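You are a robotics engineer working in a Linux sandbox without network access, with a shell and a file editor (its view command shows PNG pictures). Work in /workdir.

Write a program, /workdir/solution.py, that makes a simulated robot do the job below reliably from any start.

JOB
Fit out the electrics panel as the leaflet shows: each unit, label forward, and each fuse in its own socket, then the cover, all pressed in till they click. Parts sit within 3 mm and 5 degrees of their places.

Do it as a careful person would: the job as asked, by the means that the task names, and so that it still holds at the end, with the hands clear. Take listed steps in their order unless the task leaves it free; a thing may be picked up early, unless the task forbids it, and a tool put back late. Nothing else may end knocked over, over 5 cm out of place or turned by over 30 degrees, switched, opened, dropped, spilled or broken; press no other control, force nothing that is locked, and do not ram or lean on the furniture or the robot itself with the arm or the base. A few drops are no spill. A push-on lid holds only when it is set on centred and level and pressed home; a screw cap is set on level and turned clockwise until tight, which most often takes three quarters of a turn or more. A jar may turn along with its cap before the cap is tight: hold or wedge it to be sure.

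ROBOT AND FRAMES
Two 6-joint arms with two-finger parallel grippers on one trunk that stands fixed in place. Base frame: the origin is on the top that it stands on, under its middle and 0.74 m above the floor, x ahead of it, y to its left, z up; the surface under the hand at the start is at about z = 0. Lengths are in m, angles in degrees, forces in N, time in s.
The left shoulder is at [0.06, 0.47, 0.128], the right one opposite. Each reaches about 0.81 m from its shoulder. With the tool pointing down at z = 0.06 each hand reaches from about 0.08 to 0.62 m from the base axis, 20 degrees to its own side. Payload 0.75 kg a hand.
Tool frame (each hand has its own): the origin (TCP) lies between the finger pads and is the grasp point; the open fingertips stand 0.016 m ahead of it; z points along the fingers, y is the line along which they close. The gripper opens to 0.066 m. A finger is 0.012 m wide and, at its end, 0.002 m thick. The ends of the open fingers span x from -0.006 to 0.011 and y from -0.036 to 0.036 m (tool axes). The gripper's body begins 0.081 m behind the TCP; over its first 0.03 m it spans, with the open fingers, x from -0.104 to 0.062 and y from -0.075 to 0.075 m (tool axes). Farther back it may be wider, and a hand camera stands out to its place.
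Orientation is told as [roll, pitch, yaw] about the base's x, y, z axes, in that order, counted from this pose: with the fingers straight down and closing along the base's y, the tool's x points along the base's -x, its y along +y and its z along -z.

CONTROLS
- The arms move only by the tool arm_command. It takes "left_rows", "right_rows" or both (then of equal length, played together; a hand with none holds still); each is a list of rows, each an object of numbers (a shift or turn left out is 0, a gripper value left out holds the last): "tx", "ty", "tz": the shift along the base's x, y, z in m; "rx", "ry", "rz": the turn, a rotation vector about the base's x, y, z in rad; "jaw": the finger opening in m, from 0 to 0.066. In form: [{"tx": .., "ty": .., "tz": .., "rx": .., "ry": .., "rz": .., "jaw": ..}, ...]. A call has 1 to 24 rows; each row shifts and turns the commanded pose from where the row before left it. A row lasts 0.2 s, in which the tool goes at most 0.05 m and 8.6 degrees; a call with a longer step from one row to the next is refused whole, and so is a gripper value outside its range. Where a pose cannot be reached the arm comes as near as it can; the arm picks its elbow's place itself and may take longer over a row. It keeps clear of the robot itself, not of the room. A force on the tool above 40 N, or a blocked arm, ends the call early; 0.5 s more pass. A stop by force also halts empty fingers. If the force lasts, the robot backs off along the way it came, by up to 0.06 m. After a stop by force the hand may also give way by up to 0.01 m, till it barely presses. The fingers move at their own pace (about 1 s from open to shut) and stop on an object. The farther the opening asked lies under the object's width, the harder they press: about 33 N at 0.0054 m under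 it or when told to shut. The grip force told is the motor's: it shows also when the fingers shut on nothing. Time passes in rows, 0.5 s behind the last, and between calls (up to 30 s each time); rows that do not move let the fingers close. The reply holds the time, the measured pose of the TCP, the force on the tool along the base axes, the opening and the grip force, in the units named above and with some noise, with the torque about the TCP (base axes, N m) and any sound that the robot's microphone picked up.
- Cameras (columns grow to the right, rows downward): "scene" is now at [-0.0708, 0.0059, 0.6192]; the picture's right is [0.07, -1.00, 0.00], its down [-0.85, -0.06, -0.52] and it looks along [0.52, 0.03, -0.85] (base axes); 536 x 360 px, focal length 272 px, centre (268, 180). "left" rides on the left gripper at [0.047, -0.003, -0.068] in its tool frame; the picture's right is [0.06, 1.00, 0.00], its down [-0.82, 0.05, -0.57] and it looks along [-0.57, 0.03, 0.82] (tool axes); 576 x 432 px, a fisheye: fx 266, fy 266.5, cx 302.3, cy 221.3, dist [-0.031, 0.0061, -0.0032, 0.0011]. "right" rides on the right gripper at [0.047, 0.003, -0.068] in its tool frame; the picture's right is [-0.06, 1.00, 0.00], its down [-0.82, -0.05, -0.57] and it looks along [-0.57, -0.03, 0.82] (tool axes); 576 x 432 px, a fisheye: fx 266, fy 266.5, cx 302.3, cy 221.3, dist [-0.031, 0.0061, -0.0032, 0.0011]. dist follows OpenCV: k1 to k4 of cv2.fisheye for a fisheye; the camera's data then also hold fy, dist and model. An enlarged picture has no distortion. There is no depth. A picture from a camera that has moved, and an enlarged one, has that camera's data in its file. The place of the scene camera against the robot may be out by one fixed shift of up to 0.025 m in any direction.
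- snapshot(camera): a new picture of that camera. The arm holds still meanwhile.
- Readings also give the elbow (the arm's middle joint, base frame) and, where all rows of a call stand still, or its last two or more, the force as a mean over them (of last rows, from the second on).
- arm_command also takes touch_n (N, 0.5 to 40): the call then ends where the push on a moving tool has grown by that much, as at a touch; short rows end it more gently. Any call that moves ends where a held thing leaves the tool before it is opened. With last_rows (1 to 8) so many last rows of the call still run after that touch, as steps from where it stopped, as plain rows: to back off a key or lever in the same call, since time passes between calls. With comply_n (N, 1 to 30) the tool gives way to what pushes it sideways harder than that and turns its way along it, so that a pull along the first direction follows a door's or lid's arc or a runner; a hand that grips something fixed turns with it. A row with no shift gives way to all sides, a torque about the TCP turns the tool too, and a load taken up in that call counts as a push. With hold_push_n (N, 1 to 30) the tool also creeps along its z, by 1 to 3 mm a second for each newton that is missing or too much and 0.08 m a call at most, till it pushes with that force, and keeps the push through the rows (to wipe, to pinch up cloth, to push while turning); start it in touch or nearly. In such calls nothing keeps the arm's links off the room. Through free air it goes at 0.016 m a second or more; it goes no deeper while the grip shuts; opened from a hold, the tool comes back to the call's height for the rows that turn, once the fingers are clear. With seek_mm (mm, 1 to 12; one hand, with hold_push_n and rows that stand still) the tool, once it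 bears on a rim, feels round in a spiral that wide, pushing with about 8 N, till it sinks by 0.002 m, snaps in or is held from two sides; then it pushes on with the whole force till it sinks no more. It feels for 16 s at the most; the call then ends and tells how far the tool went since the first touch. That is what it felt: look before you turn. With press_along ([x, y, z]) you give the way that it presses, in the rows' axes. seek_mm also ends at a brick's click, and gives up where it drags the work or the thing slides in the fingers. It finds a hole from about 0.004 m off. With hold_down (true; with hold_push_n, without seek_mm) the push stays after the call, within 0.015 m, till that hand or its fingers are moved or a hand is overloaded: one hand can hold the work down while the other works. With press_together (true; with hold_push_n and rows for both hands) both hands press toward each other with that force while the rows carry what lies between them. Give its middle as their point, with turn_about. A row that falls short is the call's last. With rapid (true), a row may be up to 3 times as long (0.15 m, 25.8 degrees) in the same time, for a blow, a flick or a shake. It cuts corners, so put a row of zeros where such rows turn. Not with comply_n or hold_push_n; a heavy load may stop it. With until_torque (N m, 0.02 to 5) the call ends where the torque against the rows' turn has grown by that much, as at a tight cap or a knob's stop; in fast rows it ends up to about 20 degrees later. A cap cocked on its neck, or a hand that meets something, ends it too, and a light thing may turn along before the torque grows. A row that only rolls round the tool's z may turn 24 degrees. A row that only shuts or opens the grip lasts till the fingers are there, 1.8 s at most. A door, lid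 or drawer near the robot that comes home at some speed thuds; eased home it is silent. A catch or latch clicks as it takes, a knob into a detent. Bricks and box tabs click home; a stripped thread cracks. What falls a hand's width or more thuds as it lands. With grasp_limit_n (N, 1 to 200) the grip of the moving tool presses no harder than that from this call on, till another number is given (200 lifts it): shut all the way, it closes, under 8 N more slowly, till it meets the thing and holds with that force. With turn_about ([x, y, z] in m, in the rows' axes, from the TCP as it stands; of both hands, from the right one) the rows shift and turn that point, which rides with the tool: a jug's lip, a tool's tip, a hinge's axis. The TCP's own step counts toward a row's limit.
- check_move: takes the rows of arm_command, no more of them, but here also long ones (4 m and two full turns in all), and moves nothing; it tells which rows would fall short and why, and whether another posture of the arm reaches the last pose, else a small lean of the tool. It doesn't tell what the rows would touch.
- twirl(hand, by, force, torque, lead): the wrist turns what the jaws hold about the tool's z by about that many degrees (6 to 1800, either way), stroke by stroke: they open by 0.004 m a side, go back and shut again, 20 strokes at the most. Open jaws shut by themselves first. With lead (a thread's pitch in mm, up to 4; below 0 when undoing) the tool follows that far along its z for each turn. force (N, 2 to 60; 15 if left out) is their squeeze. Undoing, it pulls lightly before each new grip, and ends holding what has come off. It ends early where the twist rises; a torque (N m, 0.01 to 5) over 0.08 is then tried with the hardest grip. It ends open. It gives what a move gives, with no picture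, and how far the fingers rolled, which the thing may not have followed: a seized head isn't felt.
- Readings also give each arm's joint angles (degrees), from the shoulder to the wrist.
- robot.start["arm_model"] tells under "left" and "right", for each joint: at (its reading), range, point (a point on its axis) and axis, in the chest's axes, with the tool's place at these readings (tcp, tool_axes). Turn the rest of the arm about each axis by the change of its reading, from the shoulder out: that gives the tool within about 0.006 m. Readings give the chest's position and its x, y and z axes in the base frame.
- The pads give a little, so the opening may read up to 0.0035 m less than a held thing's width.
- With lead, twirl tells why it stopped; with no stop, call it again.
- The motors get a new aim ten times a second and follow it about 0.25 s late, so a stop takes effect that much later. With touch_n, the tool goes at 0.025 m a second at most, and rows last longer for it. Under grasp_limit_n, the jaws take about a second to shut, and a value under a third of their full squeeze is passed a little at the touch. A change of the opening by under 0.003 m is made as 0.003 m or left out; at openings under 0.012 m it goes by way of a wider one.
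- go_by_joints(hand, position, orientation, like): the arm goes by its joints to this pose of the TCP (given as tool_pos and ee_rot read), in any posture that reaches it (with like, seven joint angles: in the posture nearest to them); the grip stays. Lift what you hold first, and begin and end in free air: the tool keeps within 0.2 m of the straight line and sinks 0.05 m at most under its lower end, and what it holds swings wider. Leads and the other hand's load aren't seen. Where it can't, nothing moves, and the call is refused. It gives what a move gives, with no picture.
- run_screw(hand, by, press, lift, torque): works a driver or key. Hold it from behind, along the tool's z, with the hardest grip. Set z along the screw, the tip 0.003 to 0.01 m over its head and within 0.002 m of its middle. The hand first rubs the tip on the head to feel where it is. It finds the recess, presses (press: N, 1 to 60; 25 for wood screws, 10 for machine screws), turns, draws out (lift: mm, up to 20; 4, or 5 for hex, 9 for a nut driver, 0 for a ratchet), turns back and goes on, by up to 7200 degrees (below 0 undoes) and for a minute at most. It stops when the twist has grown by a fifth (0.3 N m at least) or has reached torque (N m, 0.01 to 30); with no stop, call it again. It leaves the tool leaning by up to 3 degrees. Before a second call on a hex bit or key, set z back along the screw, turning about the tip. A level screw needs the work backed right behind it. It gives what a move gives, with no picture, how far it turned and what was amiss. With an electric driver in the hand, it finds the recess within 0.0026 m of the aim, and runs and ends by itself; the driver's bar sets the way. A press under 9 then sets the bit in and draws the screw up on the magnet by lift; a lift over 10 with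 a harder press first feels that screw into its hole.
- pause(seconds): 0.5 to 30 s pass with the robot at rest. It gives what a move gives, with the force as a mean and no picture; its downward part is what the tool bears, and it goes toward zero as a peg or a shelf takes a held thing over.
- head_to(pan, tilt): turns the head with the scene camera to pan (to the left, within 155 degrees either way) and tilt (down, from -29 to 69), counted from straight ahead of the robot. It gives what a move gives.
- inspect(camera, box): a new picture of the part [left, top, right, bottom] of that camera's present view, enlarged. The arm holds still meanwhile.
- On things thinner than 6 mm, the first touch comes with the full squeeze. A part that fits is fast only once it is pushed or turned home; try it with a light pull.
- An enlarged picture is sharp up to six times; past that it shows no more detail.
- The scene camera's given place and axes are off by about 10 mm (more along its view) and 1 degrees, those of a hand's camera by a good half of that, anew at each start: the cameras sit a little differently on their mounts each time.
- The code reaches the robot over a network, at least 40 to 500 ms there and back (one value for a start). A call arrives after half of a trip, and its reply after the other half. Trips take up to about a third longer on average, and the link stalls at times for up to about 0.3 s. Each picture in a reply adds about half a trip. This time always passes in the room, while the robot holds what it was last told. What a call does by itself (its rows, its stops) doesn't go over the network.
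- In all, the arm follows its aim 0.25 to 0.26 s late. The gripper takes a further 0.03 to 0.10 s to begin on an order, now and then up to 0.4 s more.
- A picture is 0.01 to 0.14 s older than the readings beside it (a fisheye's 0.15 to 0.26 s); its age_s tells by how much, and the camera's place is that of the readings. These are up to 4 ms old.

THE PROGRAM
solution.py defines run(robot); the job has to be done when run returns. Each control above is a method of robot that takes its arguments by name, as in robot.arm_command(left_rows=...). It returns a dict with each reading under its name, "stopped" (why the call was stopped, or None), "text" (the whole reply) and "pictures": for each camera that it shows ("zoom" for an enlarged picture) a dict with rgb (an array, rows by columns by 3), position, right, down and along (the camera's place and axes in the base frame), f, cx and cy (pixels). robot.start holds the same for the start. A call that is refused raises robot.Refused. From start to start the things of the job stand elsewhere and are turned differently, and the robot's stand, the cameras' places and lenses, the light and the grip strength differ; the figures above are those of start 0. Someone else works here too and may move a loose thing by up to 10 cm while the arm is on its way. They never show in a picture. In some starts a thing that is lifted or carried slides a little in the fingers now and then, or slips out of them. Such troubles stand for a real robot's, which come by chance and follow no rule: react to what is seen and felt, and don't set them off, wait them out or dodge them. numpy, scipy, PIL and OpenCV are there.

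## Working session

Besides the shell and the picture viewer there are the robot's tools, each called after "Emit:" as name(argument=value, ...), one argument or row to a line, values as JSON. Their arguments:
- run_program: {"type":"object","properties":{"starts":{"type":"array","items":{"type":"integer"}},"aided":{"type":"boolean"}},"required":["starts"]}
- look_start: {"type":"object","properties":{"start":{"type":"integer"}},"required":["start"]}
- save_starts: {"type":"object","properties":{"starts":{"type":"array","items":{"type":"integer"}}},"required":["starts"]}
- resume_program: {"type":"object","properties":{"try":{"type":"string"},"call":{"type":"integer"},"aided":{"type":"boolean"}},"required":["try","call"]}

Start 0 reads:
time_s: 0.0
left_tool_pos: [0.2877, 0.0416, 0.2652]
left_ee_rot: [0.7, 0.3, 0.1]
left_contact_force: [0.3, 0.6, -0.7]
left_ft_torque: [-0.04, 0.03, 0.0]
left_gripper_width: 0.066
left_grasp_force: 0.1
left_joint angles: [62.0, 32.4, 0.0, 34.9, 0.0, 113.5, 62.0]
left_elbow: [0.1591, 0.2838, 0.349]
right_tool_pos: [0.3253, -0.3043, 0.2988]
right_ee_rot: [-0.3, 0.4, 0.1]
right_contact_force: [0.1, 0.4, -0.2]
right_ft_torque: [0.01, 0.04, -0.03]
right_gripper_width: 0.066
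right_grasp_force: 0.1
right_joint angles: [32.0, -7.1, 0.0, 84.6, 0.0, 103.2, 31.8]
right_elbow: [0.0789, -0.458, 0.4332]
chest position: [-0.0002, 0.0, 0.128]
chest axes: [[1.0, 0.0004, 0.0], [-0.0004, 1.0, 0.0], [0.0, 0.0, 1.0]]
head pan, tilt: [3.8, 58.5]
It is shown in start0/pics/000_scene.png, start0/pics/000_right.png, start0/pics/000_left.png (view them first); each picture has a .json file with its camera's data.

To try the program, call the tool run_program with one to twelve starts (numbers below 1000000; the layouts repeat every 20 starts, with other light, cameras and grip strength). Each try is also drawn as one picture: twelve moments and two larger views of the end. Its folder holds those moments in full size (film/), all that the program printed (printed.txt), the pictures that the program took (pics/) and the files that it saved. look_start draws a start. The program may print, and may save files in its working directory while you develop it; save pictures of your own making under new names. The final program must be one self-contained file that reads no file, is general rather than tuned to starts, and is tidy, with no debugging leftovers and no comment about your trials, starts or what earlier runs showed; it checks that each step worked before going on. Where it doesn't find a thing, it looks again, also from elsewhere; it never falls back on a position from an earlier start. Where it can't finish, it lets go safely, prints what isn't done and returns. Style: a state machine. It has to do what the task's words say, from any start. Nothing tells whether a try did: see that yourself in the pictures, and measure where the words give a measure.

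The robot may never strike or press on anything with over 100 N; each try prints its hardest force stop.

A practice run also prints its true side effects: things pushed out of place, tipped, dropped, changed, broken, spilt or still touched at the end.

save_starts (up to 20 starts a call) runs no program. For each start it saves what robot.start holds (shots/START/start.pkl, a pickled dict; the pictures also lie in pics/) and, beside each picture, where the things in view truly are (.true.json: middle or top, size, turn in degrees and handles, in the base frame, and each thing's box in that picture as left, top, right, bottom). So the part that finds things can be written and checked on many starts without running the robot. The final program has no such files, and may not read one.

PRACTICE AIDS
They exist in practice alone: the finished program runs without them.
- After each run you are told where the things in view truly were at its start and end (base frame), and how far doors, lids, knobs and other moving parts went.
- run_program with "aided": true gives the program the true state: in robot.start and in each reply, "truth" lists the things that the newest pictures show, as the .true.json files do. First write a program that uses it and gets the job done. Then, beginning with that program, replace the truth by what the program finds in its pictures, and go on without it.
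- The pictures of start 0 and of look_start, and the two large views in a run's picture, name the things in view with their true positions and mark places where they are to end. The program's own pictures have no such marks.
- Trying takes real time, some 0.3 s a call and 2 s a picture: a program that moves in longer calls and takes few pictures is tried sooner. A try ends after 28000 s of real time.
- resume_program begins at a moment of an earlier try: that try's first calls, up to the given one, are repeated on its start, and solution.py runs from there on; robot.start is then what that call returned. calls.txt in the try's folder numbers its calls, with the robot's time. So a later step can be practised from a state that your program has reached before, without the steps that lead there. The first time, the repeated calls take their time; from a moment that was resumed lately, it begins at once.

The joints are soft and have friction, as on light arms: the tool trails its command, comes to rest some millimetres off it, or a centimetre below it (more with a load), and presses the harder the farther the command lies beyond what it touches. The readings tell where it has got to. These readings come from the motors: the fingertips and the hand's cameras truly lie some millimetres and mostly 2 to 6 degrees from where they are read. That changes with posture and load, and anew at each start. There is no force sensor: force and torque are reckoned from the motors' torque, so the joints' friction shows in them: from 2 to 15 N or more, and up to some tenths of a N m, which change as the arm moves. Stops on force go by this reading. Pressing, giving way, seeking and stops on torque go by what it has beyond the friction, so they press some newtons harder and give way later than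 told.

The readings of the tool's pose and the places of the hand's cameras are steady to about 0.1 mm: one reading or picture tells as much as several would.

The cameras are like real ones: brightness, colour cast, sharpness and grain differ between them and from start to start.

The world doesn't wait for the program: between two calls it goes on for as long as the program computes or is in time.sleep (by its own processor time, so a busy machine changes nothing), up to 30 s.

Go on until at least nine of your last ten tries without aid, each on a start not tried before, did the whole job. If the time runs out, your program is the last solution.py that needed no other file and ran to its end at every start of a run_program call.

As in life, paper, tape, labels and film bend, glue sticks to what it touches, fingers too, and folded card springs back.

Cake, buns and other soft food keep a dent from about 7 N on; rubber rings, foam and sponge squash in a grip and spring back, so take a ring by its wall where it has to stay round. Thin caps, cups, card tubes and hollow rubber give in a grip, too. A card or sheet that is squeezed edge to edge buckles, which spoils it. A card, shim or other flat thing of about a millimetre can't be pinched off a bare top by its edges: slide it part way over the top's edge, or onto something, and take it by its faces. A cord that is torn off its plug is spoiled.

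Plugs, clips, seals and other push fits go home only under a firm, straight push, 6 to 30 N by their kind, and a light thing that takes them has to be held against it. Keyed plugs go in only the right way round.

```bash
cd /workdir; ls -laR . | head -50; cat start0/pics/*.json; nproc; free -g; python3 -c "import cv2, scipy, numpy; print(cv2.__version__, scipy.__version__, numpy.__version__)"; python3 --version
```

```text
.:
total 16
drwxr-xr-x  4 agent agent 4096 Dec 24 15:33 .
drwxr-xr-x 22 root  root  4096 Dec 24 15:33 ..
drwxr-xr-x  2 agent agent 4096 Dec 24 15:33 pics
drwxr-xr-x  3 agent agent 4096 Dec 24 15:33 start0

./pics:
total 8
drwxr-xr-x 2 agent agent 4096 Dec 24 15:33 .
drwxr-xr-x 4 agent agent 4096 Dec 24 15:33 ..

./start0:
total 12
drwxr-xr-x 3 agent agent 4096 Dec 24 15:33 .
drwxr-xr-x 4 agent agent 4096 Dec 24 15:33 ..
drwxr-xr-x 2 agent agent 4096 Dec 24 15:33 pics

./start0/pics:
total 984
drwxr-xr-x 2 agent agent   4096 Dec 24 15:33 .
drwxr-xr-x 3 agent agent   4096 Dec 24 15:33 ..
-rw-r--r-- 1 agent agent    272 Jan  1  1970 000_left.json
-rw-r--r-- 1 agent agent 313424 Jan  1  1970 000_left.png
-rw-r--r-- 1 agent agent    275 Jan  1  1970 000_right.json
-rw-r--r-- 1 agent agent 374132 Jan  1  1970 000_right.png
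-rw-r--r-- 1 agent agent    199 Jan  1  1970 000_scene.json
-rw-r--r-- 1 agent agent 291381 Jan  1  1970 000_scene.png
{"position": [0.2407, 0.0374, 0.333], "right": [-0.0617, 0.9981, 0.0116], "down": [0.8203, 0.044, 0.5702], "along": [0.5686, 0.0446, -0.8214], "f": 266.0, "cx": 302.3, "cy": 221.3, "fy": 266.5, "dist": [-0.031, 0.0061, -0.0032, 0.0011], "model": "fisheye", "age_s": 0.215}{"position": [0.2784, -0.3011, 0.3677], "right": [0.0565, 0.9984, -0.0075], "down": [0.822, -0.0422, 0.568], "along": [0.5667, -0.0382, -0.8231], "f": 266.0, "cx": 302.3, "cy": 221.3, "fy": 266.5, "dist": [-0.031, 0.0061, -0.0032, 0.0011], "model": "fisheye", "age_s": 0.204}{"position": [-0.0708, 0.0059, 0.6192], "right": [0.0662, -0.9978, 0.0], "down": [-0.8505, -0.0565, -0.5229], "along": [0.5218, 0.0346, -0.8524], "f": 272.3, "cx": 268.0, "cy": 180.0, "age_s": 0.091}2
               total        used        free      shared  buff/cache   available
Mem:               3           0           3           0           0           3
Swap:              0           0           0
4.12.0 1.16.1 2.3.5
Python 3.13.15
```

View /workdir/start0/pics/000_scene.png

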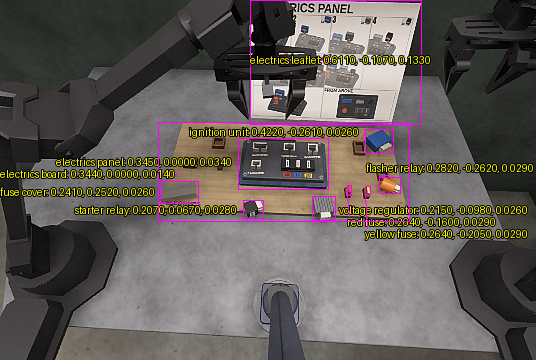

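View /workdir/start0/pics/000_left.png

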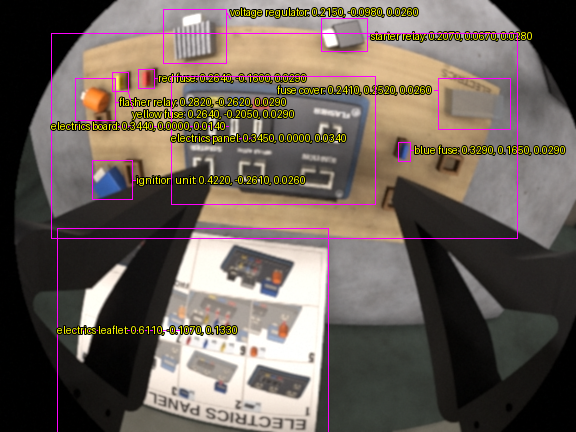

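View /workdir/start0/pics/000_right.png

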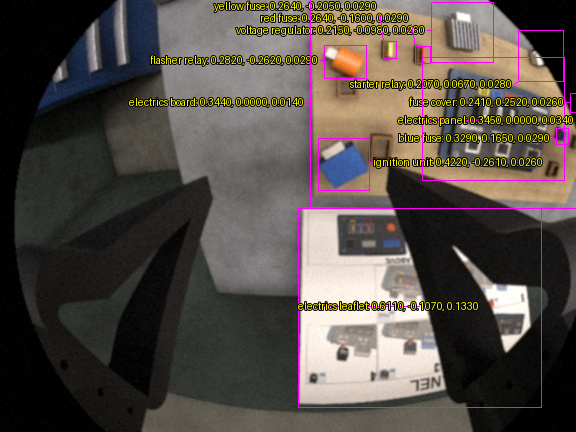

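Emit:
save_starts(
  starts=[0,1,2,3,4,5,6,7,8,9,10,11,12,13,14,15,16,17,18,19],
)

```text
shots/0: start.pkl, pics/000_scene.true.json, pics/000_right.true.json, pics/000_left.true.json
shots/1: start.pkl, pics/000_scene.true.json, pics/000_right.true.json, pics/000_left.true.json
shots/2: start.pkl, pics/000_scene.true.json, pics/000_right.true.json, pics/000_left.true.json
shots/3: start.pkl, pics/000_scene.true.json, pics/000_right.true.json, pics/000_left.true.json
shots/4: start.pkl, pics/000_scene.true.json, pics/000_right.true.json, pics/000_left.true.json
shots/5: start.pkl, pics/000_scene.true.json, pics/000_right.true.json, pics/000_left.true.json
shots/6: start.pkl, pics/000_scene.true.json, pics/000_right.true.json, pics/000_left.true.json
shots/7: start.pkl, pics/000_scene.true.json, pics/000_right.true.json, pics/000_left.true.json
shots/8: start.pkl, pics/000_scene.true.json, pics/000_right.true.json, pics/000_left.true.json
shots/9: start.pkl, pics/000_scene.true.json, pics/000_right.true.json, pics/000_left.true.json
shots/10: start.pkl, pics/000_scene.true.json, pics/000_right.true.json, pics/000_left.true.json
shots/11: start.pkl, pics/000_scene.true.json, pics/000_right.true.json, pics/000_left.true.json
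shots/12: start.pkl, pics/000_scene.true.json, pics/000_right.true.json, pics/000_left.true.json
shots/13: start.pkl, pics/000_scene.true.json, pics/000_right.true.json, pics/000_left.true.json
shots/14: start.pkl, pics/000_scene.true.json, pics/000_right.true.json, pics/000_left.true.json
shots/15: start.pkl, pics/000_scene.true.json, pics/000_right.true.json, pics/000_left.true.json
shots/16: start.pkl, pics/000_scene.true.json, pics/000_right.true.json, pics/000_left.true.json
shots/17: start.pkl, pics/000_scene.true.json, pics/000_right.true.json, pics/000_left.true.json
shots/18: start.pkl, pics/000_scene.true.json, pics/000_right.true.json, pics/000_left.true.json
shots/19: start.pkl, pics/000_scene.true.json, pics/000_right.true.json, pics/000_left.true.json
```

```bash
cd /workdir; ls shots/0 shots/0/pics; cat shots/0/pics/000_scene.true.json; echo; python3 -c "
import pickle
d=pickle.load(open('shots/0/start.pkl','rb'))
for k,v in d.items():
    if k=='pictures':
        for c,p in v.items():
            print(c,{a:(b.shape if a=='rgb' else b) for a,b in p.items()})
    else: print(k,repr(v))
"
```

```text
shots/0:
pics
start.pkl

shots/0/pics:
000_left.json
000_left.png
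000_left.true.json
000_right.json
000_right.png
000_right.true.json
000_scene.json
000_scene.png
000_scene.true.json
{"time_s": 0.0, "things": [{"name": "ignition unit", "centre": [0.422, -0.261, 0.026], "size": [0.056, 0.024, 0.056], "yaw": 123.0, "tilt": 90, "foot_top_z": [0.014, 0.038], "box": [365, 129, 393, 153]}, {"name": "voltage regulator", "centre": [0.215, -0.098, 0.026], "size": [0.044, 0.024, 0.052], "yaw": 97.0, "tilt": 90, "foot_top_z": [0.014, 0.038], "box": [312, 196, 335, 220]}, {"name": "starter relay", "centre": [0.207, 0.067, 0.028], "size": [0.028, 0.028, 0.04], "yaw": -159.0, "tilt": 90, "foot_top_z": [0.014, 0.042], "box": [243, 200, 263, 218]}, {"name": "flasher relay", "centre": [0.282, -0.262, 0.029], "size": [0.03, 0.03, 0.044], "yaw": 155.0, "tilt": 90, "foot_top_z": [0.013, 0.045], "box": [379, 177, 400, 193]}, {"name": "red fuse", "centre": [0.264, -0.16, 0.029], "size": [0.005, 0.019, 0.02], "yaw": -90.0, "tilt": 0, "foot_top_z": [0.02, 0.039], "box": [347, 185, 351, 195]}, {"name": "blue fuse", "centre": [0.329, 0.165, 0.029], "size": [0.005, 0.019, 0.02], "yaw": -90.0, "tilt": 0, "foot_top_z": [0.02, 0.039]}, {"name": "yellow fuse", "centre": [0.264, -0.205, 0.029], "size": [0.005, 0.019, 0.02], "yaw": -90.0, "tilt": 0, "foot_top_z": [0.02, 0.039], "box": [365, 186, 370, 195]}, {"name": "fuse cover", "centre": [0.241, 0.252, 0.026], "size": [0.085, 0.033, 0.024], "yaw": -76.0, "tilt": 0, "foot_top_z": [0.014, 0.038], "box": [160, 181, 198, 203]}, {"name": "electrics panel", "centre": [0.345, 0.0, 0.034], "size": [0.224, 0.141, 0.039], "yaw": -90.0, "tilt": 0, "foot_top_z": [0.014, 0.053], "box": [238, 138, 328, 189]}, {"name": "electrics board", "centre": [0.344, 0.0, 0.014], "size": [0.6, 0.28, 0.027], "yaw": -90.0, "tilt": 0, "foot_top_z":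 [0.0, 0.027], "box": [158, 122, 409, 221]}, {"name": "electrics leaflet", "centre": [0.611, -0.107, 0.133], "size": [0.42, 0.193, 0.265], "yaw": -90.0, "tilt": 0, "foot_top_z": [0.0, 0.265], "box": [250, 0, 421, 124]}]}
stopped None
text 'time_s: 0.0\nleft_tool_pos: [0.2877, 0.0416, 0.2652]\nleft_ee_rot: [0.7, 0.3, 0.1]\nleft_contact_force: [0.3, 0.6, -0.7]\nleft_ft_torque: [-0.04, 0.03, 0.0]\nleft_gripper_width: 0.066\nleft_grasp_force: 0.1\nleft_joint angles: [62.0, 32.4, 0.0, 34.9, 0.0, 113.5, 62.0]\nleft_elbow: [0.1591, 0.2838, 0.349]\nright_tool_pos: [0.3253, -0.3043, 0.2988]\nright_ee_rot: [-0.3, 0.4, 0.1]\nright_contact_force: [0.1, 0.4, -0.2]\nright_ft_torque: [0.01, 0.04, -0.03]\nright_gripper_width: 0.066\nright_grasp_force: 0.1\nright_joint angles: [32.0, -7.1, 0.0, 84.6, 0.0, 103.2, 31.8]\nright_elbow: [0.0789, -0.458, 0.4332]\nchest position: [-0.0002, 0.0, 0.128]\nchest axes: [[1.0, 0.0004, 0.0], [-0.0004, 1.0, 0.0], [0.0, 0.0, 1.0]]\nhead pan, tilt: [3.8, 58.5]'
time_s 0.0
left_tool_pos [0.2877, 0.0416, 0.2652]
left_ee_rot [0.7, 0.3, 0.1]
left_contact_force [0.3, 0.6, -0.7]
left_ft_torque [-0.04, 0.03, 0.0]
left_gripper_width 0.066
left_grasp_force 0.1
left_joint angles [62.0, 32.4, 0.0, 34.9, 0.0, 113.5, 62.0]
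left_elbow [0.1591, 0.2838, 0.349]
right_tool_pos [0.3253, -0.3043, 0.2988]
right_ee_rot [-0.3, 0.4, 0.1]
right_contact_force [0.1, 0.4, -0.2]
right_ft_torque [0.01, 0.04, -0.03]
right_gripper_width 0.066
right_grasp_force 0.1
right_joint angles [32.0, -7.1, 0.0, 84.6, 0.0, 103.2, 31.8]
right_elbow [0.0789, -0.458, 0.4332]
chest position [-0.0002, 0.0, 0.128]
chest axes [[1.0, 0.0004, 0.0], [-0.0004, 1.0, 0.0], [0.0, 0.0, 1.0]]
head pan, tilt [3.8, 58.5]
scene {'position': array([-0.0708,  0.0059,  0.6192]), 'right': array([ 0.0662, -0.9978,  0.    ]), 'down': array([-0.8505, -0.0565, -0.5229]), 'along': array([ 0.5218,  0.0346, -0.8524]), 'f': 272.3, 'cx': 268.0, 'cy': 180.0, 'age_s': 0.091, 'rgb': (360, 536, 3)}
right {'position': array([ 0.2784, -0.3011,  0.3677]), 'right': array([ 0.0565,  0.9984, -0.0075]), 'down': array([ 0.822 , -0.0422,  0.568 ]), 'along': array([ 0.5667, -0.0382, -0.8231]), 'f': 266.0, 'cx': 302.3, 'cy': 221.3, 'fy': 266.5, 'dist': array([-0.031 ,  0.0061, -0.0032,  0.0011]), 'model': 'fisheye', 'age_s': 0.204, 'rgb': (432, 576, 3)}
left {'position': array([0.2407, 0.0374, 0.333 ]), 'right': array([-0.0617,  0.9981,  0.0116]), 'down': array([0.8203, 0.044 , 0.5702]), 'along': array([ 0.5686,  0.0446, -0.8214]), 'f': 266.0, 'cx': 302.3, 'cy': 221.3, 'fy': 266.5, 'dist': array([-0.031 ,  0.0061, -0.0032,  0.0011]), 'model': 'fisheye', 'age_s': 0.215, 'rgb': (432, 576, 3)}
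arm_model {'left': {'at': [62.03, 32.43, 0.0, 34.92, -0.03, 113.45, 62.01], 'range': [[-175.0, 175.0], [-104.0, 70.0], [0.0, 0.0], [2.0, 178.0], [-175.0, 175.0], [-105.0, 126.0], [-175.0, 175.0]], 'point': [[0.06, 0.47, -0.048], [0.06, 0.47, 0.0], [0.06, 0.47, 0.0], [0.159, 0.2835, 0.2213], [0.2456, 0.1205, 0.2983], [0.2888, 0.039, 0.3368], [0.2882, 0.0403, 0.2321]], 'axis': [[0.0, 0.0, -1.0], [0.8832, 0.4689, 0.0], [0.0, 0.0, 0.0], [0.8832, 0.4689, 0.0], [-0.4328, 0.8151, -0.3851], [0.8831, 0.4691, 0.0004], [0.0062, -0.0126, 0.9999]], 'slides': [False, False, False, False, False, False, False], 'tcp': [0.2877, 0.0415, 0.1371], 'tool_axes': [[-1.0, -0.0005, 0.0054], [-0.0005, 0.9999, 0.0126], [-0.0054, 0.0126, -0.9999]]}, 'right': {'at': [31.98, -7.15, 0.0, 84.55, -0.02, 103.17, 31.82], 'range': [[-175.0, 175.0], [-104.0, 70.0], [0.0, 0.0], [2.0, 178.0], [-175.0, 175.0], [-105.0, 126.0], [-175.0, 175.0]], 'point': [[0.06, -0.47, -0.048], [0.06, -0.47, 0.0], [0.06, -0.47, 0.0], [0.0785, -0.4585, 0.3051], [0.244, -0.3551, 0.3487], [0.3268, -0.3034, 0.3705], [0.3259, -0.304, 0.2658]], 'axis': [[0.0, 0.0, 1.0], [-0.5296, 0.8482, 0.0], [0.0, 0.0, 0.0], [-0.5296, 0.8482, 0.0], [0.8278, 0.5169, 0.218], [-0.5296, 0.8483, -0.0003], [-0.0083, -0.0055, -1.0]], 'slides': [False, False, False, False, False, False, False], 'tcp': [0.3252, -0.3045, 0.1708], 'tool_axes': [[-1.0, -0.0018, 0.0075], [-0.0019, 1.0, -0.0055], [-0.0075, -0.0055, -1.0]]}}
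```

```bash
cd /workdir; mkdir -p tmp; python3 -c "
import pickle, json, cv2, numpy as np
ims=[]
for s in range(20):
    d=pickle.load(open(f'shots/{s}/start.pkl','rb'))
    im=d['scene']['rgb'][:,:,::-1].copy()
    cv2.putText(im,str(s),(5,20),0,0.7,(0,255,255),2)
    ims.append(cv2.resize(im,(536,360)))
    print(s, d['scene']['rgb'].shape, d['scene']['f'], d['scene']['position'], d['head pan, tilt'], d['left_tool_pos'], d['right_tool_pos'], d['left']['f'], d['left']['cx'], d['left']['cy'], d['chest position'])
    T={}
    for c in ['scene','left','right']:
        for t in json.load(open(f'shots/{s}/pics/000_{c}.true.json'))['things']:
            T[t['name']]=t
    for n,t in sorted(T.items()):
        print('    ',n,t['centre'],t['size'],t['yaw'],t['tilt'],t['foot_top_z'])
for k in range(0,20,9):
    sub=ims[k:k+9]
    while len(sub)<9: sub.append(np.zeros_like(ims[0]))
    cv2.imwrite(f'tmp/sc{k}.png',np.vstack([np.hstack(sub[i:i+3]) for i in (0,3,6)]))
"
```

```text
Traceback (most recent call last):
  File "<string>", line 6, in <module>
    im=d['scene']['rgb'][:,:,::-1].copy()
       ~^^^^^^^^^
KeyError: 'scene'
```

View /workdir/tmp/sc0.png

```text
The path /workdir/tmp/sc0.png does not exist. Please provide a valid path.
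```

```bash
cd /workdir; mkdir -p tmp; python3 -c "
import pickle, json, cv2, numpy as np
ims=[]
for s in range(20):
    d=pickle.load(open(f'shots/{s}/start.pkl','rb'))
    P=d['pictures']
    im=P['scene']['rgb'][:,:,::-1].copy()
    cv2.putText(im,str(s),(5,20),0,0.7,(0,255,255),2)
    ims.append(cv2.resize(im,(536,360)))
    print(s, P['scene']['rgb'].shape, P['scene']['f'], P['scene']['position'], d['head pan, tilt'], d['left_tool_pos'], d['right_tool_pos'], P['left']['f'], P['left']['cx'], P['left']['cy'], d['chest position'])
    T={}
    for c in ['scene','left','right']:
        for t in json.load(open(f'shots/{s}/pics/000_{c}.true.json'))['things']:
            T[t['name']]=t
    for n,t in sorted(T.items()):
        print('    ',n,t['centre'],t['size'],t['yaw'],t['tilt'],t['foot_top_z'])
for k in range(0,20,9):
    sub=ims[k:k+9]
    while len(sub)<9: sub.append(np.zeros_like(ims[0]))
    cv2.imwrite(f'tmp/sc{k}.png',np.vstack([np.hstack(sub[i:i+3]) for i in (0,3,6)]))
"
```

```text
0 (360, 536, 3) 272.3 [-0.0708  0.0059  0.6192] [3.8, 58.5] [0.2877, 0.0416, 0.2652] [0.3253, -0.3043, 0.2988] 266.0 302.3 221.3 [-0.0002, 0.0, 0.128]
     blue fuse [0.329, 0.165, 0.029] [0.005, 0.019, 0.02] -90.0 0 [0.02, 0.039]
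     electrics board [0.344, 0.0, 0.014] [0.6, 0.28, 0.027] -90.0 0 [0.0, 0.027]
     electrics leaflet [0.611, -0.107, 0.133] [0.42, 0.193, 0.265] -90.0 0 [0.0, 0.265]
     electrics panel [0.345, 0.0, 0.034] [0.224, 0.141, 0.039] -90.0 0 [0.014, 0.053]
     flasher relay [0.282, -0.262, 0.029] [0.03, 0.03, 0.044] 155.0 90 [0.013, 0.045]
     fuse cover [0.241, 0.252, 0.026] [0.085, 0.033, 0.024] -76.0 0 [0.014, 0.038]
     ignition unit [0.422, -0.261, 0.026] [0.056, 0.024, 0.056] 123.0 90 [0.014, 0.038]
     red fuse [0.264, -0.16, 0.029] [0.005, 0.019, 0.02] -90.0 0 [0.02, 0.039]
     starter relay [0.207, 0.067, 0.028] [0.028, 0.028, 0.04] -159.0 90 [0.014, 0.042]
     voltage regulator [0.215, -0.098, 0.026] [0.044, 0.024, 0.052] 97.0 90 [0.014, 0.038]
     yellow fuse [0.264, -0.205, 0.029] [0.005, 0.019, 0.02] -90.0 0 [0.02, 0.039]
1 (360, 536, 3) 246.6 [-0.0662  0.0089  0.6239] [5.4, 55.5] [0.3461, 0.0775, 0.2324] [0.2783, -0.2189, 0.3001] 266.0 302.3 221.3 [-0.0, 0.0002, 0.1283]
     blue fuse [0.229, 0.165, 0.029] [0.005, 0.019, 0.02] -90.0 0 [0.02, 0.039]
     electrics board [0.244, 0.0, 0.014] [0.6, 0.28, 0.027] -90.0 0 [0.0, 0.027]
     electrics leaflet [0.514, -0.059, 0.133] [0.42, 0.193, 0.265] -91.0 0 [0.0, 0.265]
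     electrics panel [0.245, 0.0, 0.034] [0.224, 0.141, 0.039] -90.0 0 [0.014, 0.053]
     flasher relay [0.135, -0.121, 0.029] [0.03, 0.03, 0.044] -76.0 90 [0.01, 0.048]
     fuse cover [0.133, -0.028, 0.026] [0.085, 0.033, 0.024] 92.0 0 [0.014, 0.038]
     ignition unit [0.269, -0.163, 0.026] [0.056, 0.024, 0.056] 40.0 90 [0.014, 0.038]
     red fuse [0.164, -0.16, 0.029] [0.005, 0.019, 0.02] -90.0 0 [0.02, 0.039]
     starter relay [0.325, 0.268, 0.028] [0.028, 0.028, 0.04] 20.0 90 [0.014, 0.042]
     voltage regulator [0.271, 0.228, 0.026] [0.044, 0.024, 0.052] -6.0 90 [0.014, 0.038]
     yellow fuse [0.164, -0.205, 0.029] [0.005, 0.019, 0.02] -90.0 0 [0.02, 0.039]
2 (360, 536, 3) 204.2 [-0.0706  0.0059  0.6195] [3.7, 58.3] [0.3475, 0.0688, 0.2328] [0.3036, -0.1826, 0.2853] 266.0 302.3 221.3 [0.0001, -0.0001, 0.128]
     blue fuse [0.279, 0.165, 0.029] [0.005, 0.019, 0.02] -90.0 0 [0.02, 0.039]
     electrics board [0.294, 0.0, 0.014] [0.6, 0.28, 0.027] -90.0 0 [0.0, 0.027]
     electrics leaflet [0.564, 0.0, 0.133] [0.42, 0.193, 0.265] -90.0 0 [0.0, 0.265]
     electrics panel [0.295, 0.0, 0.034] [0.224, 0.141, 0.039] -90.0 0 [0.014, 0.053]
     flasher relay [0.376, -0.289, 0.029] [0.03, 0.03, 0.044] 14.0 90 [0.011, 0.046]
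     fuse cover [0.149, 0.148, 0.025] [0.085, 0.033, 0.024] 170.0 17 [0.0, 0.05]
     ignition unit [0.172, -0.153, 0.026] [0.056, 0.024, 0.056] -92.0 90 [0.014, 0.038]
     red fuse [0.214, -0.16, 0.029] [0.005, 0.019, 0.02] -90.0 0 [0.02, 0.039]
     starter relay [0.333, 0.226, 0.028] [0.028, 0.028, 0.04] 97.0 90 [0.014, 0.042]
     voltage regulator [0.356, 0.313, 0.021] [0.044, 0.024, 0.052] 1.0 62 [-0.002, 0.044]
     yellow fuse [0.214, -0.205, 0.029] [0.005, 0.019, 0.02] -90.0 0 [0.02, 0.039]
3 (360, 536, 3) 209.9 [-0.0557 -0.0255  0.6394] [-13.8, 46.7] [0.2892, 0.0232, 0.2324] [0.315, -0.3857, 0.2685] 266.0 302.3 221.3 [0.0, 0.0, 0.128]
     blue fuse [0.279, 0.165, 0.029] [0.005, 0.019, 0.02] -90.0 0 [0.02, 0.039]
     electrics board [0.294, 0.0, 0.014] [0.6, 0.28, 0.027] -90.0 0 [0.0, 0.027]
     electrics leaflet [0.564, 0.0, 0.133] [0.42, 0.193, 0.265] -90.0 0 [0.0, 0.265]
     electrics panel [0.295, 0.0, 0.034] [0.224, 0.141, 0.039] -90.0 0 [0.014, 0.053]
     flasher relay [0.451, -0.124, 0.015] [0.03, 0.03, 0.044] 1.0 90 [-0.006, 0.036]
     fuse cover [0.376, 0.292, 0.026] [0.085, 0.033, 0.024] -87.0 0 [0.014, 0.038]
     ignition unit [0.304, -0.298, 0.026] [0.056, 0.024, 0.056] -119.0 90 [0.014, 0.038]
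     red fuse [0.214, -0.16, 0.029] [0.005, 0.019, 0.02] -90.0 0 [0.02, 0.039]
     starter relay [0.419, 0.045, 0.028] [0.028, 0.028, 0.04] -125.0 90 [0.014, 0.042]
     voltage regulator [0.424, 0.124, 0.026] [0.044, 0.024, 0.052] -180.0 90 [0.014, 0.038]
     yellow fuse [0.214, -0.205, 0.029] [0.005, 0.019, 0.02] -90.0 0 [0.02, 0.039]
4 (360, 536, 3) 213.7 [-0.0634  0.      0.6264] [0.0, 54.0] [0.3498, 0.0588, 0.232] [0.3301, -0.2575, 0.2898] 266.0 302.3 221.3 [-0.0, 0.0001, 0.1279]
     blue fuse [0.279, 0.165, 0.029] [0.005, 0.019, 0.02] -90.0 0 [0.02, 0.039]
     electrics board [0.294, 0.0, 0.014] [0.6, 0.28, 0.027] -90.0 0 [0.0, 0.027]
     electrics leaflet [0.577, 0.027, 0.133] [0.42, 0.193, 0.265] -90.0 0 [0.0, 0.265]
     electrics panel [0.295, 0.0, 0.034] [0.224, 0.141, 0.039] -90.0 0 [0.014, 0.053]
     flasher relay [0.186, -0.055, 0.029] [0.03, 0.03, 0.044] 171.0 90 [0.01, 0.048]
     fuse cover [0.156, 0.197, 0.026] [0.085, 0.033, 0.024] -107.0 0 [0.014, 0.038]
     ignition unit [0.274, -0.224, 0.042] [0.056, 0.024, 0.056] 123.0 2 [0.014, 0.071]
     red fuse [0.214, -0.16, 0.029] [0.005, 0.019, 0.02] -90.0 0 [0.02, 0.039]
     starter relay [0.282, 0.329, 0.014] [0.028, 0.028, 0.04] 145.0 90 [0.0, 0.028]
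     voltage regulator [0.417, 0.062, 0.026] [0.044, 0.024, 0.052] -163.0 90 [0.014, 0.038]
     yellow fuse [0.214, -0.205, 0.029] [0.005, 0.019, 0.02] -90.0 0 [0.02, 0.039]
5 (360, 536, 3) 232.5 [-0.0767  0.0138  0.6149] [9.4, 61.3] [0.3499, 0.0572, 0.2323] [0.3203, -0.2688, 0.2843] 266.0 302.3 221.3 [0.0001, 0.0, 0.1281]
     blue fuse [0.279, 0.165, 0.029] [0.005, 0.019, 0.02] -90.0 0 [0.02, 0.039]
     electrics board [0.294, 0.0, 0.014] [0.6, 0.28, 0.027] -90.0 0 [0.0, 0.027]
     electrics leaflet [0.574, -0.051, 0.133] [0.42, 0.193, 0.265] -91.0 0 [0.0, 0.265]
     electrics panel [0.295, 0.0, 0.034] [0.224, 0.141, 0.039] -90.0 0 [0.014, 0.053]
     flasher relay [0.413, -0.209, 0.029] [0.03, 0.03, 0.044] -38.0 90 [0.008, 0.05]
     fuse cover [0.14, -0.049, 0.022] [0.085, 0.033, 0.024] -106.0 21 [0.0, 0.043]
     ignition unit [0.153, -0.186, 0.026] [0.056, 0.024, 0.056] 128.0 90 [0.014, 0.038]
     red fuse [0.214, -0.16, 0.029] [0.005, 0.019, 0.02] -90.0 0 [0.02, 0.039]
     starter relay [0.342, 0.257, 0.028] [0.028, 0.028, 0.04] 160.0 90 [0.014, 0.042]
     voltage regulator [0.257, 0.227, 0.04] [0.044, 0.024, 0.052] -170.0 3 [0.013, 0.067]
     yellow fuse [0.214, -0.205, 0.029] [0.005, 0.019, 0.02] -90.0 0 [0.02, 0.039]
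6 (360, 536, 3) 264.9 [-0.0535  0.0138  0.6393] [7.4, 46.7] [0.2783, 0.0819, 0.278] [0.2906, -0.2028, 0.3131] 266.0 302.3 221.3 [-0.0, 0.0001, 0.1281]
     blue fuse [0.329, 0.165, 0.029] [0.005, 0.019, 0.02] -90.0 0 [0.02, 0.039]
     electrics board [0.344, 0.0, 0.014] [0.6, 0.28, 0.027] -90.0 0 [0.0, 0.027]
     electrics leaflet [0.621, 0.064, 0.133] [0.42, 0.193, 0.265] -92.0 0 [0.0, 0.265]
     electrics panel [0.345, 0.0, 0.034] [0.224, 0.141, 0.039] -90.0 0 [0.014, 0.053]
     flasher relay [0.447, -0.279, 0.029] [0.03, 0.03, 0.044] 78.0 90 [0.01, 0.048]
     fuse cover [0.249, 0.278, 0.026] [0.085, 0.033, 0.024] 135.0 0 [0.014, 0.038]
     ignition unit [0.454, -0.201, 0.026] [0.056, 0.024, 0.056] 178.0 90 [0.014, 0.038]
     red fuse [0.264, -0.16, 0.029] [0.005, 0.019, 0.02] -90.0 0 [0.02, 0.039]
     starter relay [0.456, 0.238, 0.028] [0.028, 0.028, 0.04] 54.0 90 [0.014, 0.042]
     voltage regulator [0.418, 0.313, 0.021] [0.044, 0.024, 0.052] -73.0 84 [-0.001, 0.044]
     yellow fuse [0.264, -0.205, 0.029] [0.005, 0.019, 0.02] -90.0 0 [0.02, 0.039]
7 (360, 536, 3) 213.6 [-0.0697 -0.0011  0.6201] [-0.7, 57.9] [0.3387, 0.105, 0.2333] [0.3041, -0.181, 0.2654] 266.0 302.3 221.3 [-0.0001, 0.0, 0.1279]
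     blue fuse [0.279, 0.165, 0.029] [0.005, 0.019, 0.02] -90.0 0 [0.02, 0.039]
     electrics board [0.294, 0.0, 0.014] [0.6, 0.28, 0.027] -90.0 0 [0.0, 0.027]
     electrics leaflet [0.564, 0.0, 0.133] [0.42, 0.193, 0.265] -90.0 0 [0.0, 0.265]
     electrics panel [0.295, 0.0, 0.034] [0.224, 0.141, 0.039] -90.0 0 [0.014, 0.053]
     flasher relay [0.416, -0.135, 0.029] [0.03, 0.03, 0.044] -171.0 90 [0.01, 0.049]
     fuse cover [0.396, 0.275, 0.026] [0.085, 0.033, 0.024] -180.0 0 [0.014, 0.038]
     ignition unit [0.436, -0.005, 0.026] [0.056, 0.024, 0.056] -88.0 90 [0.014, 0.038]
     red fuse [0.214, -0.16, 0.029] [0.005, 0.019, 0.02] -90.0 0 [0.02, 0.039]
     starter relay [0.377, 0.224, 0.028] [0.028, 0.028, 0.04] 64.0 90 [0.014, 0.042]
     voltage regulator [0.144, -0.013, 0.022] [0.044, 0.024, 0.052] 156.0 81 [-0.002, 0.047]
     yellow fuse [0.214, -0.205, 0.029] [0.005, 0.019, 0.02] -90.0 0 [0.02, 0.039]
8 (360, 536, 3) 212.0 [-0.0876 -0.0308  0.6104] [-23.0, 64.4] [0.397, 0.4697, 0.3074] [0.3035, -0.4176, 0.3112] 266.0 302.3 221.3 [0.0, 0.0001, 0.1281]
     blue fuse [0.279, 0.165, 0.029] [0.005, 0.019, 0.02] -90.0 0 [0.02, 0.039]
     flasher relay [0.445, -0.056, 0.024] [0.03, 0.03, 0.044] 25.0 133 [-0.003, 0.052]
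     fuse cover [0.215, 0.176, 0.026] [0.085, 0.033, 0.024] -46.0 0 [0.014, 0.038]
     ignition unit [0.212, -0.278, 0.026] [0.056, 0.024, 0.056] 102.0 90 [0.014, 0.038]
     red fuse [0.214, -0.16, 0.029] [0.005, 0.019, 0.02] -90.0 0 [0.02, 0.039]
     starter relay [0.168, 0.005, 0.028] [0.028, 0.028, 0.04] 42.0 90 [0.014, 0.042]
     voltage regulator [0.402, 0.138, 0.026] [0.044, 0.024, 0.052] 158.0 90 [0.014, 0.038]
     yellow fuse [0.214, -0.205, 0.029] [0.005, 0.019, 0.02] -90.0 0 [0.02, 0.039]
9 (360, 536, 3) 256.2 [-0.0706  0.0037  0.6192] [2.4, 58.4] [0.3956, 0.4705, 0.2043] [0.2945, -0.297, 0.3269] 266.0 302.3 221.3 [0.0, 0.0001, 0.1281]
     blue fuse [0.279, 0.165, 0.029] [0.005, 0.019, 0.02] -90.0 0 [0.02, 0.039]
     electrics board [0.294, 0.0, 0.014] [0.6, 0.28, 0.027] -90.0 0 [0.0, 0.027]
     electrics panel [0.295, 0.0, 0.034] [0.224, 0.141, 0.039] -90.0 0 [0.014, 0.053]
     flasher relay [0.277, -0.198, 0.029] [0.03, 0.03, 0.044] 163.0 90 [0.013, 0.045]
     fuse cover [0.412, 0.214, 0.026] [0.085, 0.033, 0.024] -67.0 0 [0.014, 0.038]
     ignition unit [0.317, -0.273, 0.026] [0.056, 0.024, 0.056] 54.0 90 [0.014, 0.038]
     red fuse [0.214, -0.16, 0.029] [0.005, 0.019, 0.02] -90.0 0 [0.02, 0.039]
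     starter relay [0.46, 0.026, 0.014] [0.028, 0.028, 0.04] -22.0 90 [0.0, 0.028]
     voltage regulator [0.265, 0.318, 0.02] [0.044, 0.024, 0.052] -83.0 88 [0.0, 0.04]
     yellow fuse [0.214, -0.205, 0.029] [0.005, 0.019, 0.02] -90.0 0 [0.02, 0.039]
10 (360, 536, 3) 232.6 [-0.0686  0.0013  0.6212] [0.8, 57.2] [0.2804, 0.074, 0.2732] [0.3116, -0.1691, 0.2338] 266.0 302.3 221.3 [0.0002, 0.0, 0.128]
     blue fuse [0.279, 0.165, 0.029] [0.005, 0.019, 0.02] -90.0 0 [0.02, 0.039]
     electrics board [0.294, 0.0, 0.014] [0.6, 0.28, 0.027] -90.0 0 [0.0, 0.027]
     electrics leaflet [0.572, -0.017, 0.133] [0.42, 0.193, 0.265] -87.0 0 [0.0, 0.265]
     electrics panel [0.295, 0.0, 0.034] [0.224, 0.141, 0.039] -90.0 0 [0.014, 0.053]
     flasher relay [0.395, -0.116, 0.029] [0.03, 0.03, 0.044] -85.0 90 [0.014, 0.044]
     fuse cover [0.145, 0.189, 0.024] [0.085, 0.033, 0.024] 51.0 18 [0.0, 0.048]
     ignition unit [0.138, -0.026, 0.022] [0.056, 0.024, 0.056] -62.0 104 [0.0, 0.044]
     red fuse [0.214, -0.16, 0.029] [0.005, 0.019, 0.02] -90.0 0 [0.02, 0.039]
     starter relay [0.294, 0.287, 0.028] [0.028, 0.028, 0.04] 89.0 90 [0.014, 0.042]
     voltage regulator [0.416, 0.257, 0.026] [0.044, 0.024, 0.052] 94.0 90 [0.014, 0.038]
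     yellow fuse [0.214, -0.205, 0.029] [0.005, 0.019, 0.02] -90.0 0 [0.02, 0.039]
11 (360, 536, 3) 232.9 [-0.0628  0.0159  0.6284] [9.3, 52.8] [0.2757, 0.0909, 0.2826] [0.3258, -0.1395, 0.2329] 266.0 302.3 221.3 [0.0001, -0.0001, 0.1278]
     blue fuse [0.279, 0.165, 0.029] [0.005, 0.019, 0.02] -90.0 0 [0.02, 0.039]
     electrics board [0.294, 0.0, 0.014] [0.6, 0.28, 0.027] -90.0 0 [0.0, 0.027]
     electrics leaflet [0.566, -0.019, 0.133] [0.42, 0.193, 0.265] -90.0 0 [0.0, 0.265]
     electrics panel [0.295, 0.0, 0.034] [0.224, 0.141, 0.039] -90.0 0 [0.014, 0.053]
     flasher relay [0.304, -0.228, 0.029] [0.03, 0.03, 0.044] 47.0 90 [0.01, 0.049]
     fuse cover [0.112, 0.074, 0.017] [0.085, 0.033, 0.024] 76.0 90 [0.0, 0.033]
     ignition unit [0.411, 0.093, 0.026] [0.056, 0.024, 0.056] 100.0 90 [0.014, 0.038]
     red fuse [0.214, -0.16, 0.029] [0.005, 0.019, 0.02] -90.0 0 [0.02, 0.039]
     starter relay [0.471, 0.213, 0.014] [0.028, 0.028, 0.04] -8.0 90 [0.0, 0.028]
     voltage regulator [0.284, 0.308, 0.023] [0.044, 0.024, 0.052] -179.0 119 [0.0, 0.047]
     yellow fuse [0.214, -0.205, 0.029] [0.005, 0.019, 0.02] -90.0 0 [0.02, 0.039]
12 (360, 536, 3) 259.8 [-0.0695  0.0033  0.6204] [2.1, 57.7] [0.3956, 0.4697, 0.2051] [0.2973, -0.2954, 0.3404] 266.0 302.3 221.3 [-0.0, 0.0, 0.128]
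     blue fuse [0.279, 0.165, 0.029] [0.005, 0.019, 0.02] -90.0 0 [0.02, 0.039]
     electrics board [0.294, 0.0, 0.014] [0.6, 0.28, 0.027] -90.0 0 [0.0, 0.027]
     electrics panel [0.295, 0.0, 0.034] [0.224, 0.141, 0.039] -90.0 0 [0.014, 0.053]
     flasher relay [0.385, -0.173, 0.029] [0.03, 0.03, 0.044] -106.0 90 [0.014, 0.045]
     fuse cover [0.19, 0.25, 0.026] [0.085, 0.033, 0.024] -126.0 0 [0.014, 0.038]
     ignition unit [0.197, -0.294, 0.026] [0.056, 0.024, 0.056] -46.0 90 [0.014, 0.038]
     red fuse [0.214, -0.16, 0.029] [0.005, 0.019, 0.02] -90.0 0 [0.02, 0.039]
     starter relay [0.422, 0.086, 0.028] [0.028, 0.028, 0.04] -56.0 90 [0.014, 0.042]
     voltage regulator [0.42, -0.051, 0.026] [0.044, 0.024, 0.052] -138.0 90 [0.014, 0.038]
     yellow fuse [0.214, -0.205, 0.029] [0.005, 0.019, 0.02] -90.0 0 [0.02, 0.039]
13 (360, 536, 3) 207.4 [-0.0902 -0.0097  0.6049] [-7.9, 68.8] [0.2897, 0.0025, 0.2311] [0.2922, -0.2997, 0.3353] 266.0 302.3 221.3 [0.0001, -0.0, 0.1281]
     blue fuse [0.279, 0.165, 0.029] [0.005, 0.019, 0.02] -90.0 0 [0.02, 0.039]
     electrics board [0.294, 0.0, 0.014] [0.6, 0.28, 0.027] -90.0 0 [0.0, 0.027]
     electrics leaflet [0.571, 0.011, 0.133] [0.42, 0.193, 0.265] -88.0 0 [0.0, 0.265]
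     electrics panel [0.295, 0.0, 0.034] [0.224, 0.141, 0.039] -90.0 0 [0.014, 0.053]
     flasher relay [0.397, -0.285, 0.029] [0.03, 0.03, 0.044] 75.0 90 [0.009, 0.049]
     fuse cover [0.268, 0.316, 0.023] [0.085, 0.033, 0.024] 59.0 14 [0.0, 0.045]
     ignition unit [0.417, -0.025, 0.026] [0.056, 0.024, 0.056] 124.0 90 [0.014, 0.038]
     red fuse [0.214, -0.16, 0.029] [0.005, 0.019, 0.02] -90.0 0 [0.02, 0.039]
     starter relay [0.118, -0.009, 0.014] [0.028, 0.028, 0.04] 173.0 90 [0.0, 0.028]
     voltage regulator [0.351, 0.311, 0.023] [0.044, 0.024, 0.052] -171.0 113 [0.0, 0.045]
     yellow fuse [0.214, -0.205, 0.029] [0.005, 0.019, 0.02] -90.0 0 [0.02, 0.039]
14 (360, 536, 3) 240.8 [-0.0766  0.0007  0.6141] [0.4, 61.8] [0.3494, 0.0611, 0.2321] [0.3398, -0.285, 0.2348] 266.0 302.3 221.3 [0.0, -0.0001, 0.128]
     blue fuse [0.279, 0.165, 0.029] [0.005, 0.019, 0.02] -90.0 0 [0.02, 0.039]
     electrics board [0.294, 0.0, 0.014] [0.6, 0.28, 0.027] -90.0 0 [0.0, 0.027]
     electrics leaflet [0.581, -0.028, 0.133] [0.42, 0.193, 0.265] -90.0 0 [0.0, 0.265]
     electrics panel [0.295, 0.0, 0.034] [0.224, 0.141, 0.039] -90.0 0 [0.014, 0.053]
     flasher relay [0.122, -0.091, 0.015] [0.03, 0.03, 0.044] -178.0 90 [-0.003, 0.032]
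     fuse cover [0.272, 0.315, 0.023] [0.085, 0.033, 0.024] -73.0 14 [0.0, 0.046]
     ignition unit [0.278, -0.193, 0.026] [0.056, 0.024, 0.056] -179.0 90 [0.014, 0.038]
     red fuse [0.214, -0.16, 0.029] [0.005, 0.019, 0.02] -90.0 0 [0.02, 0.039]
     starter relay [0.419, 0.123, 0.028] [0.028, 0.028, 0.04] 8.0 90 [0.014, 0.042]
     voltage regulator [0.332, 0.317, 0.02] [0.044, 0.024, 0.052] -83.0 87 [0.0, 0.041]
     yellow fuse [0.214, -0.205, 0.029] [0.005, 0.019, 0.02] -90.0 0 [0.02, 0.039]
15 (360, 536, 3) 270.0 [-0.0653 -0.0056  0.6245] [-3.4, 55.1] [0.3369, 0.1102, 0.2336] [0.2833, -0.2133, 0.3239] 266.0 302.3 221.3 [0.0, 0.0001, 0.128]
     blue fuse [0.279, 0.165, 0.029] [0.005, 0.019, 0.02] -90.0 0 [0.02, 0.039]
     electrics board [0.294, 0.0, 0.014] [0.6, 0.28, 0.027] -90.0 0 [0.0, 0.027]
     electrics leaflet [0.57, 0.024, 0.133] [0.42, 0.193, 0.265] -89.0 0 [0.0, 0.265]
     electrics panel [0.295, 0.0, 0.034] [0.224, 0.141, 0.039] -90.0 0 [0.014, 0.053]
     flasher relay [0.449, -0.143, 0.015] [0.03, 0.03, 0.044] -2.0 90 [-0.005, 0.035]
     fuse cover [0.145, 0.214, 0.024] [0.085, 0.033, 0.024] 129.0 18 [0.0, 0.048]
     ignition unit [0.137, -0.039, 0.021] [0.056, 0.024, 0.056] -13.0 94 [0.0, 0.043]
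     red fuse [0.214, -0.16, 0.029] [0.005, 0.019, 0.02] -90.0 0 [0.02, 0.039]
     starter relay [0.4, 0.224, 0.028] [0.028, 0.028, 0.04] -148.0 90 [0.014, 0.042]
     voltage regulator [0.18, 0.089, 0.026] [0.044, 0.024, 0.052] -129.0 90 [0.014, 0.038]
     yellow fuse [0.214, -0.205, 0.029] [0.005, 0.019, 0.02] -90.0 0 [0.02, 0.039]
16 (360, 536, 3) 218.1 [-0.0755 -0.0021  0.6149] [-1.4, 61.3] [0.3102, 0.1711, 0.2346] [0.3356, -0.1123, 0.2331] 266.0 302.3 221.3 [-0.0001, -0.0002, 0.1281]
     blue fuse [0.329, 0.165, 0.029] [0.005, 0.019, 0.02] -90.0 0 [0.02, 0.039]
     electrics board [0.344, 0.0, 0.014] [0.6, 0.28, 0.027] -90.0 0 [0.0, 0.027]
     electrics leaflet [0.616, -0.077, 0.133] [0.42, 0.193, 0.265] -88.0 0 [0.0, 0.265]
     electrics panel [0.345, 0.0, 0.034] [0.224, 0.141, 0.039] -90.0 0 [0.014, 0.053]
     flasher relay [0.179, -0.114, 0.022] [0.03, 0.03, 0.044] -162.0 180 [0.0, 0.044]
     fuse cover [0.447, 0.278, 0.026] [0.085, 0.033, 0.024] -25.0 0 [0.014, 0.038]
     ignition unit [0.456, 0.077, 0.026] [0.056, 0.024, 0.056] 123.0 90 [0.014, 0.038]
     red fuse [0.264, -0.16, 0.029] [0.005, 0.019, 0.02] -90.0 0 [0.02, 0.039]
     starter relay [0.358, 0.317, 0.02] [0.028, 0.028, 0.04] 81.0 60 [-0.006, 0.046]
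     voltage regulator [0.224, -0.016, 0.026] [0.044, 0.024, 0.052] 38.0 90 [0.014, 0.038]
     yellow fuse [0.264, -0.205, 0.029] [0.005, 0.019, 0.02] -90.0 0 [0.02, 0.039]
17 (360, 536, 3) 270.9 [-0.0734 -0.0044  0.6168] [-2.9, 60.0] [0.2843, 0.0598, 0.2642] [0.3559, -0.22, 0.2342] 266.0 302.3 221.3 [-0.0, 0.0, 0.1281]
     blue fuse [0.279, 0.165, 0.029] [0.005, 0.019, 0.02] -90.0 0 [0.02, 0.039]
     electrics board [0.294, 0.0, 0.014] [0.6, 0.28, 0.027] -90.0 0 [0.0, 0.027]
     electrics leaflet [0.576, 0.018, 0.133] [0.42, 0.193, 0.265] -91.0 0 [0.0, 0.265]
     electrics panel [0.295, 0.0, 0.034] [0.224, 0.141, 0.039] -90.0 0 [0.014, 0.053]
     flasher relay [0.394, -0.265, 0.029] [0.03, 0.03, 0.044] 34.0 90 [0.01, 0.049]
     fuse cover [0.211, 0.247, 0.026] [0.085, 0.033, 0.024] 66.0 0 [0.014, 0.038]
     ignition unit [0.143, -0.092, 0.023] [0.056, 0.024, 0.056] -119.0 105 [0.0, 0.046]
     red fuse [0.214, -0.16, 0.029] [0.005, 0.019, 0.02] -90.0 0 [0.02, 0.039]
     starter relay [0.463, 0.21, 0.02] [0.028, 0.028, 0.04] 5.0 180 [0.0, 0.04]
     voltage regulator [0.175, 0.022, 0.026] [0.044, 0.024, 0.052] -176.0 90 [0.014, 0.038]
     yellow fuse [0.214, -0.205, 0.029] [0.005, 0.019, 0.02] -90.0 0 [0.02, 0.039]
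18 (360, 536, 3) 236.5 [-0.079   0.0007  0.6122] [0.5, 63.2] [0.3521, 0.0394, 0.2348] [0.3347, -0.2514, 0.2348] 266.0 302.3 221.3 [0.0, -0.0, 0.128]
     blue fuse [0.279, 0.165, 0.029] [0.005, 0.019, 0.02] -90.0 0 [0.02, 0.039]
     electrics board [0.294, 0.0, 0.014] [0.6, 0.28, 0.027] -90.0 0 [0.0, 0.027]
     electrics leaflet [0.557, -0.11, 0.133] [0.42, 0.193, 0.265] -89.0 0 [0.0, 0.265]
     electrics panel [0.295, 0.0, 0.034] [0.224, 0.141, 0.039] -90.0 0 [0.014, 0.053]
     flasher relay [0.096, -0.153, 0.015] [0.03, 0.03, 0.044] -175.0 90 [-0.005, 0.035]
     fuse cover [0.169, 0.161, 0.026] [0.085, 0.033, 0.024] -86.0 0 [0.014, 0.038]
     ignition unit [0.169, -0.29, 0.026] [0.056, 0.024, 0.056] 13.0 90 [0.014, 0.038]
     red fuse [0.214, -0.16, 0.029] [0.005, 0.019, 0.02] -90.0 0 [0.02, 0.039]
     starter relay [0.291, 0.282, 0.028] [0.028, 0.028, 0.04] 10.0 90 [0.014, 0.042]
     voltage regulator [0.168, 0.04, 0.026] [0.044, 0.024, 0.052] 153.0 90 [0.014, 0.038]
     yellow fuse [0.214, -0.205, 0.029] [0.005, 0.019, 0.02] -90.0 0 [0.02, 0.039]
19 (360, 536, 3) 205.6 [-0.0665 -0.0176  0.6247] [-10.7, 55.0] [0.3506, 0.0529, 0.232] [0.2843, -0.2116, 0.3178] 266.0 302.3 221.3 [0.0, -0.0003, 0.1279]
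     blue fuse [0.329, 0.165, 0.029] [0.005, 0.019, 0.02] -90.0 0 [0.02, 0.039]
     electrics board [0.344, 0.0, 0.014] [0.6, 0.28, 0.027] -90.0 0 [0.0, 0.027]
     electrics leaflet [0.625, -0.008, 0.133] [0.42, 0.193, 0.265] -89.0 0 [0.0, 0.265]
     electrics panel [0.345, 0.0, 0.034] [0.224, 0.141, 0.039] -90.0 0 [0.014, 0.053]
     flasher relay [0.226, -0.1, 0.029] [0.03, 0.03, 0.044] -50.0 90 [0.01, 0.048]
     fuse cover [0.212, 0.172, 0.026] [0.085, 0.033, 0.024] -99.0 0 [0.014, 0.038]
     ignition unit [0.463, -0.144, 0.026] [0.056, 0.024, 0.056] 166.0 90 [0.014, 0.038]
     red fuse [0.264, -0.16, 0.029] [0.005, 0.019, 0.02] -90.0 0 [0.02, 0.039]
     starter relay [0.46, -0.027, 0.028] [0.028, 0.028, 0.04] 173.0 90 [0.014, 0.042]
     voltage regulator [0.217, 0.055, 0.026] [0.044, 0.024, 0.052] 131.0 90 [0.014, 0.038]
     yellow fuse [0.264, -0.205, 0.029] [0.005, 0.019, 0.02] -90.0 0 [0.02, 0.039]
```

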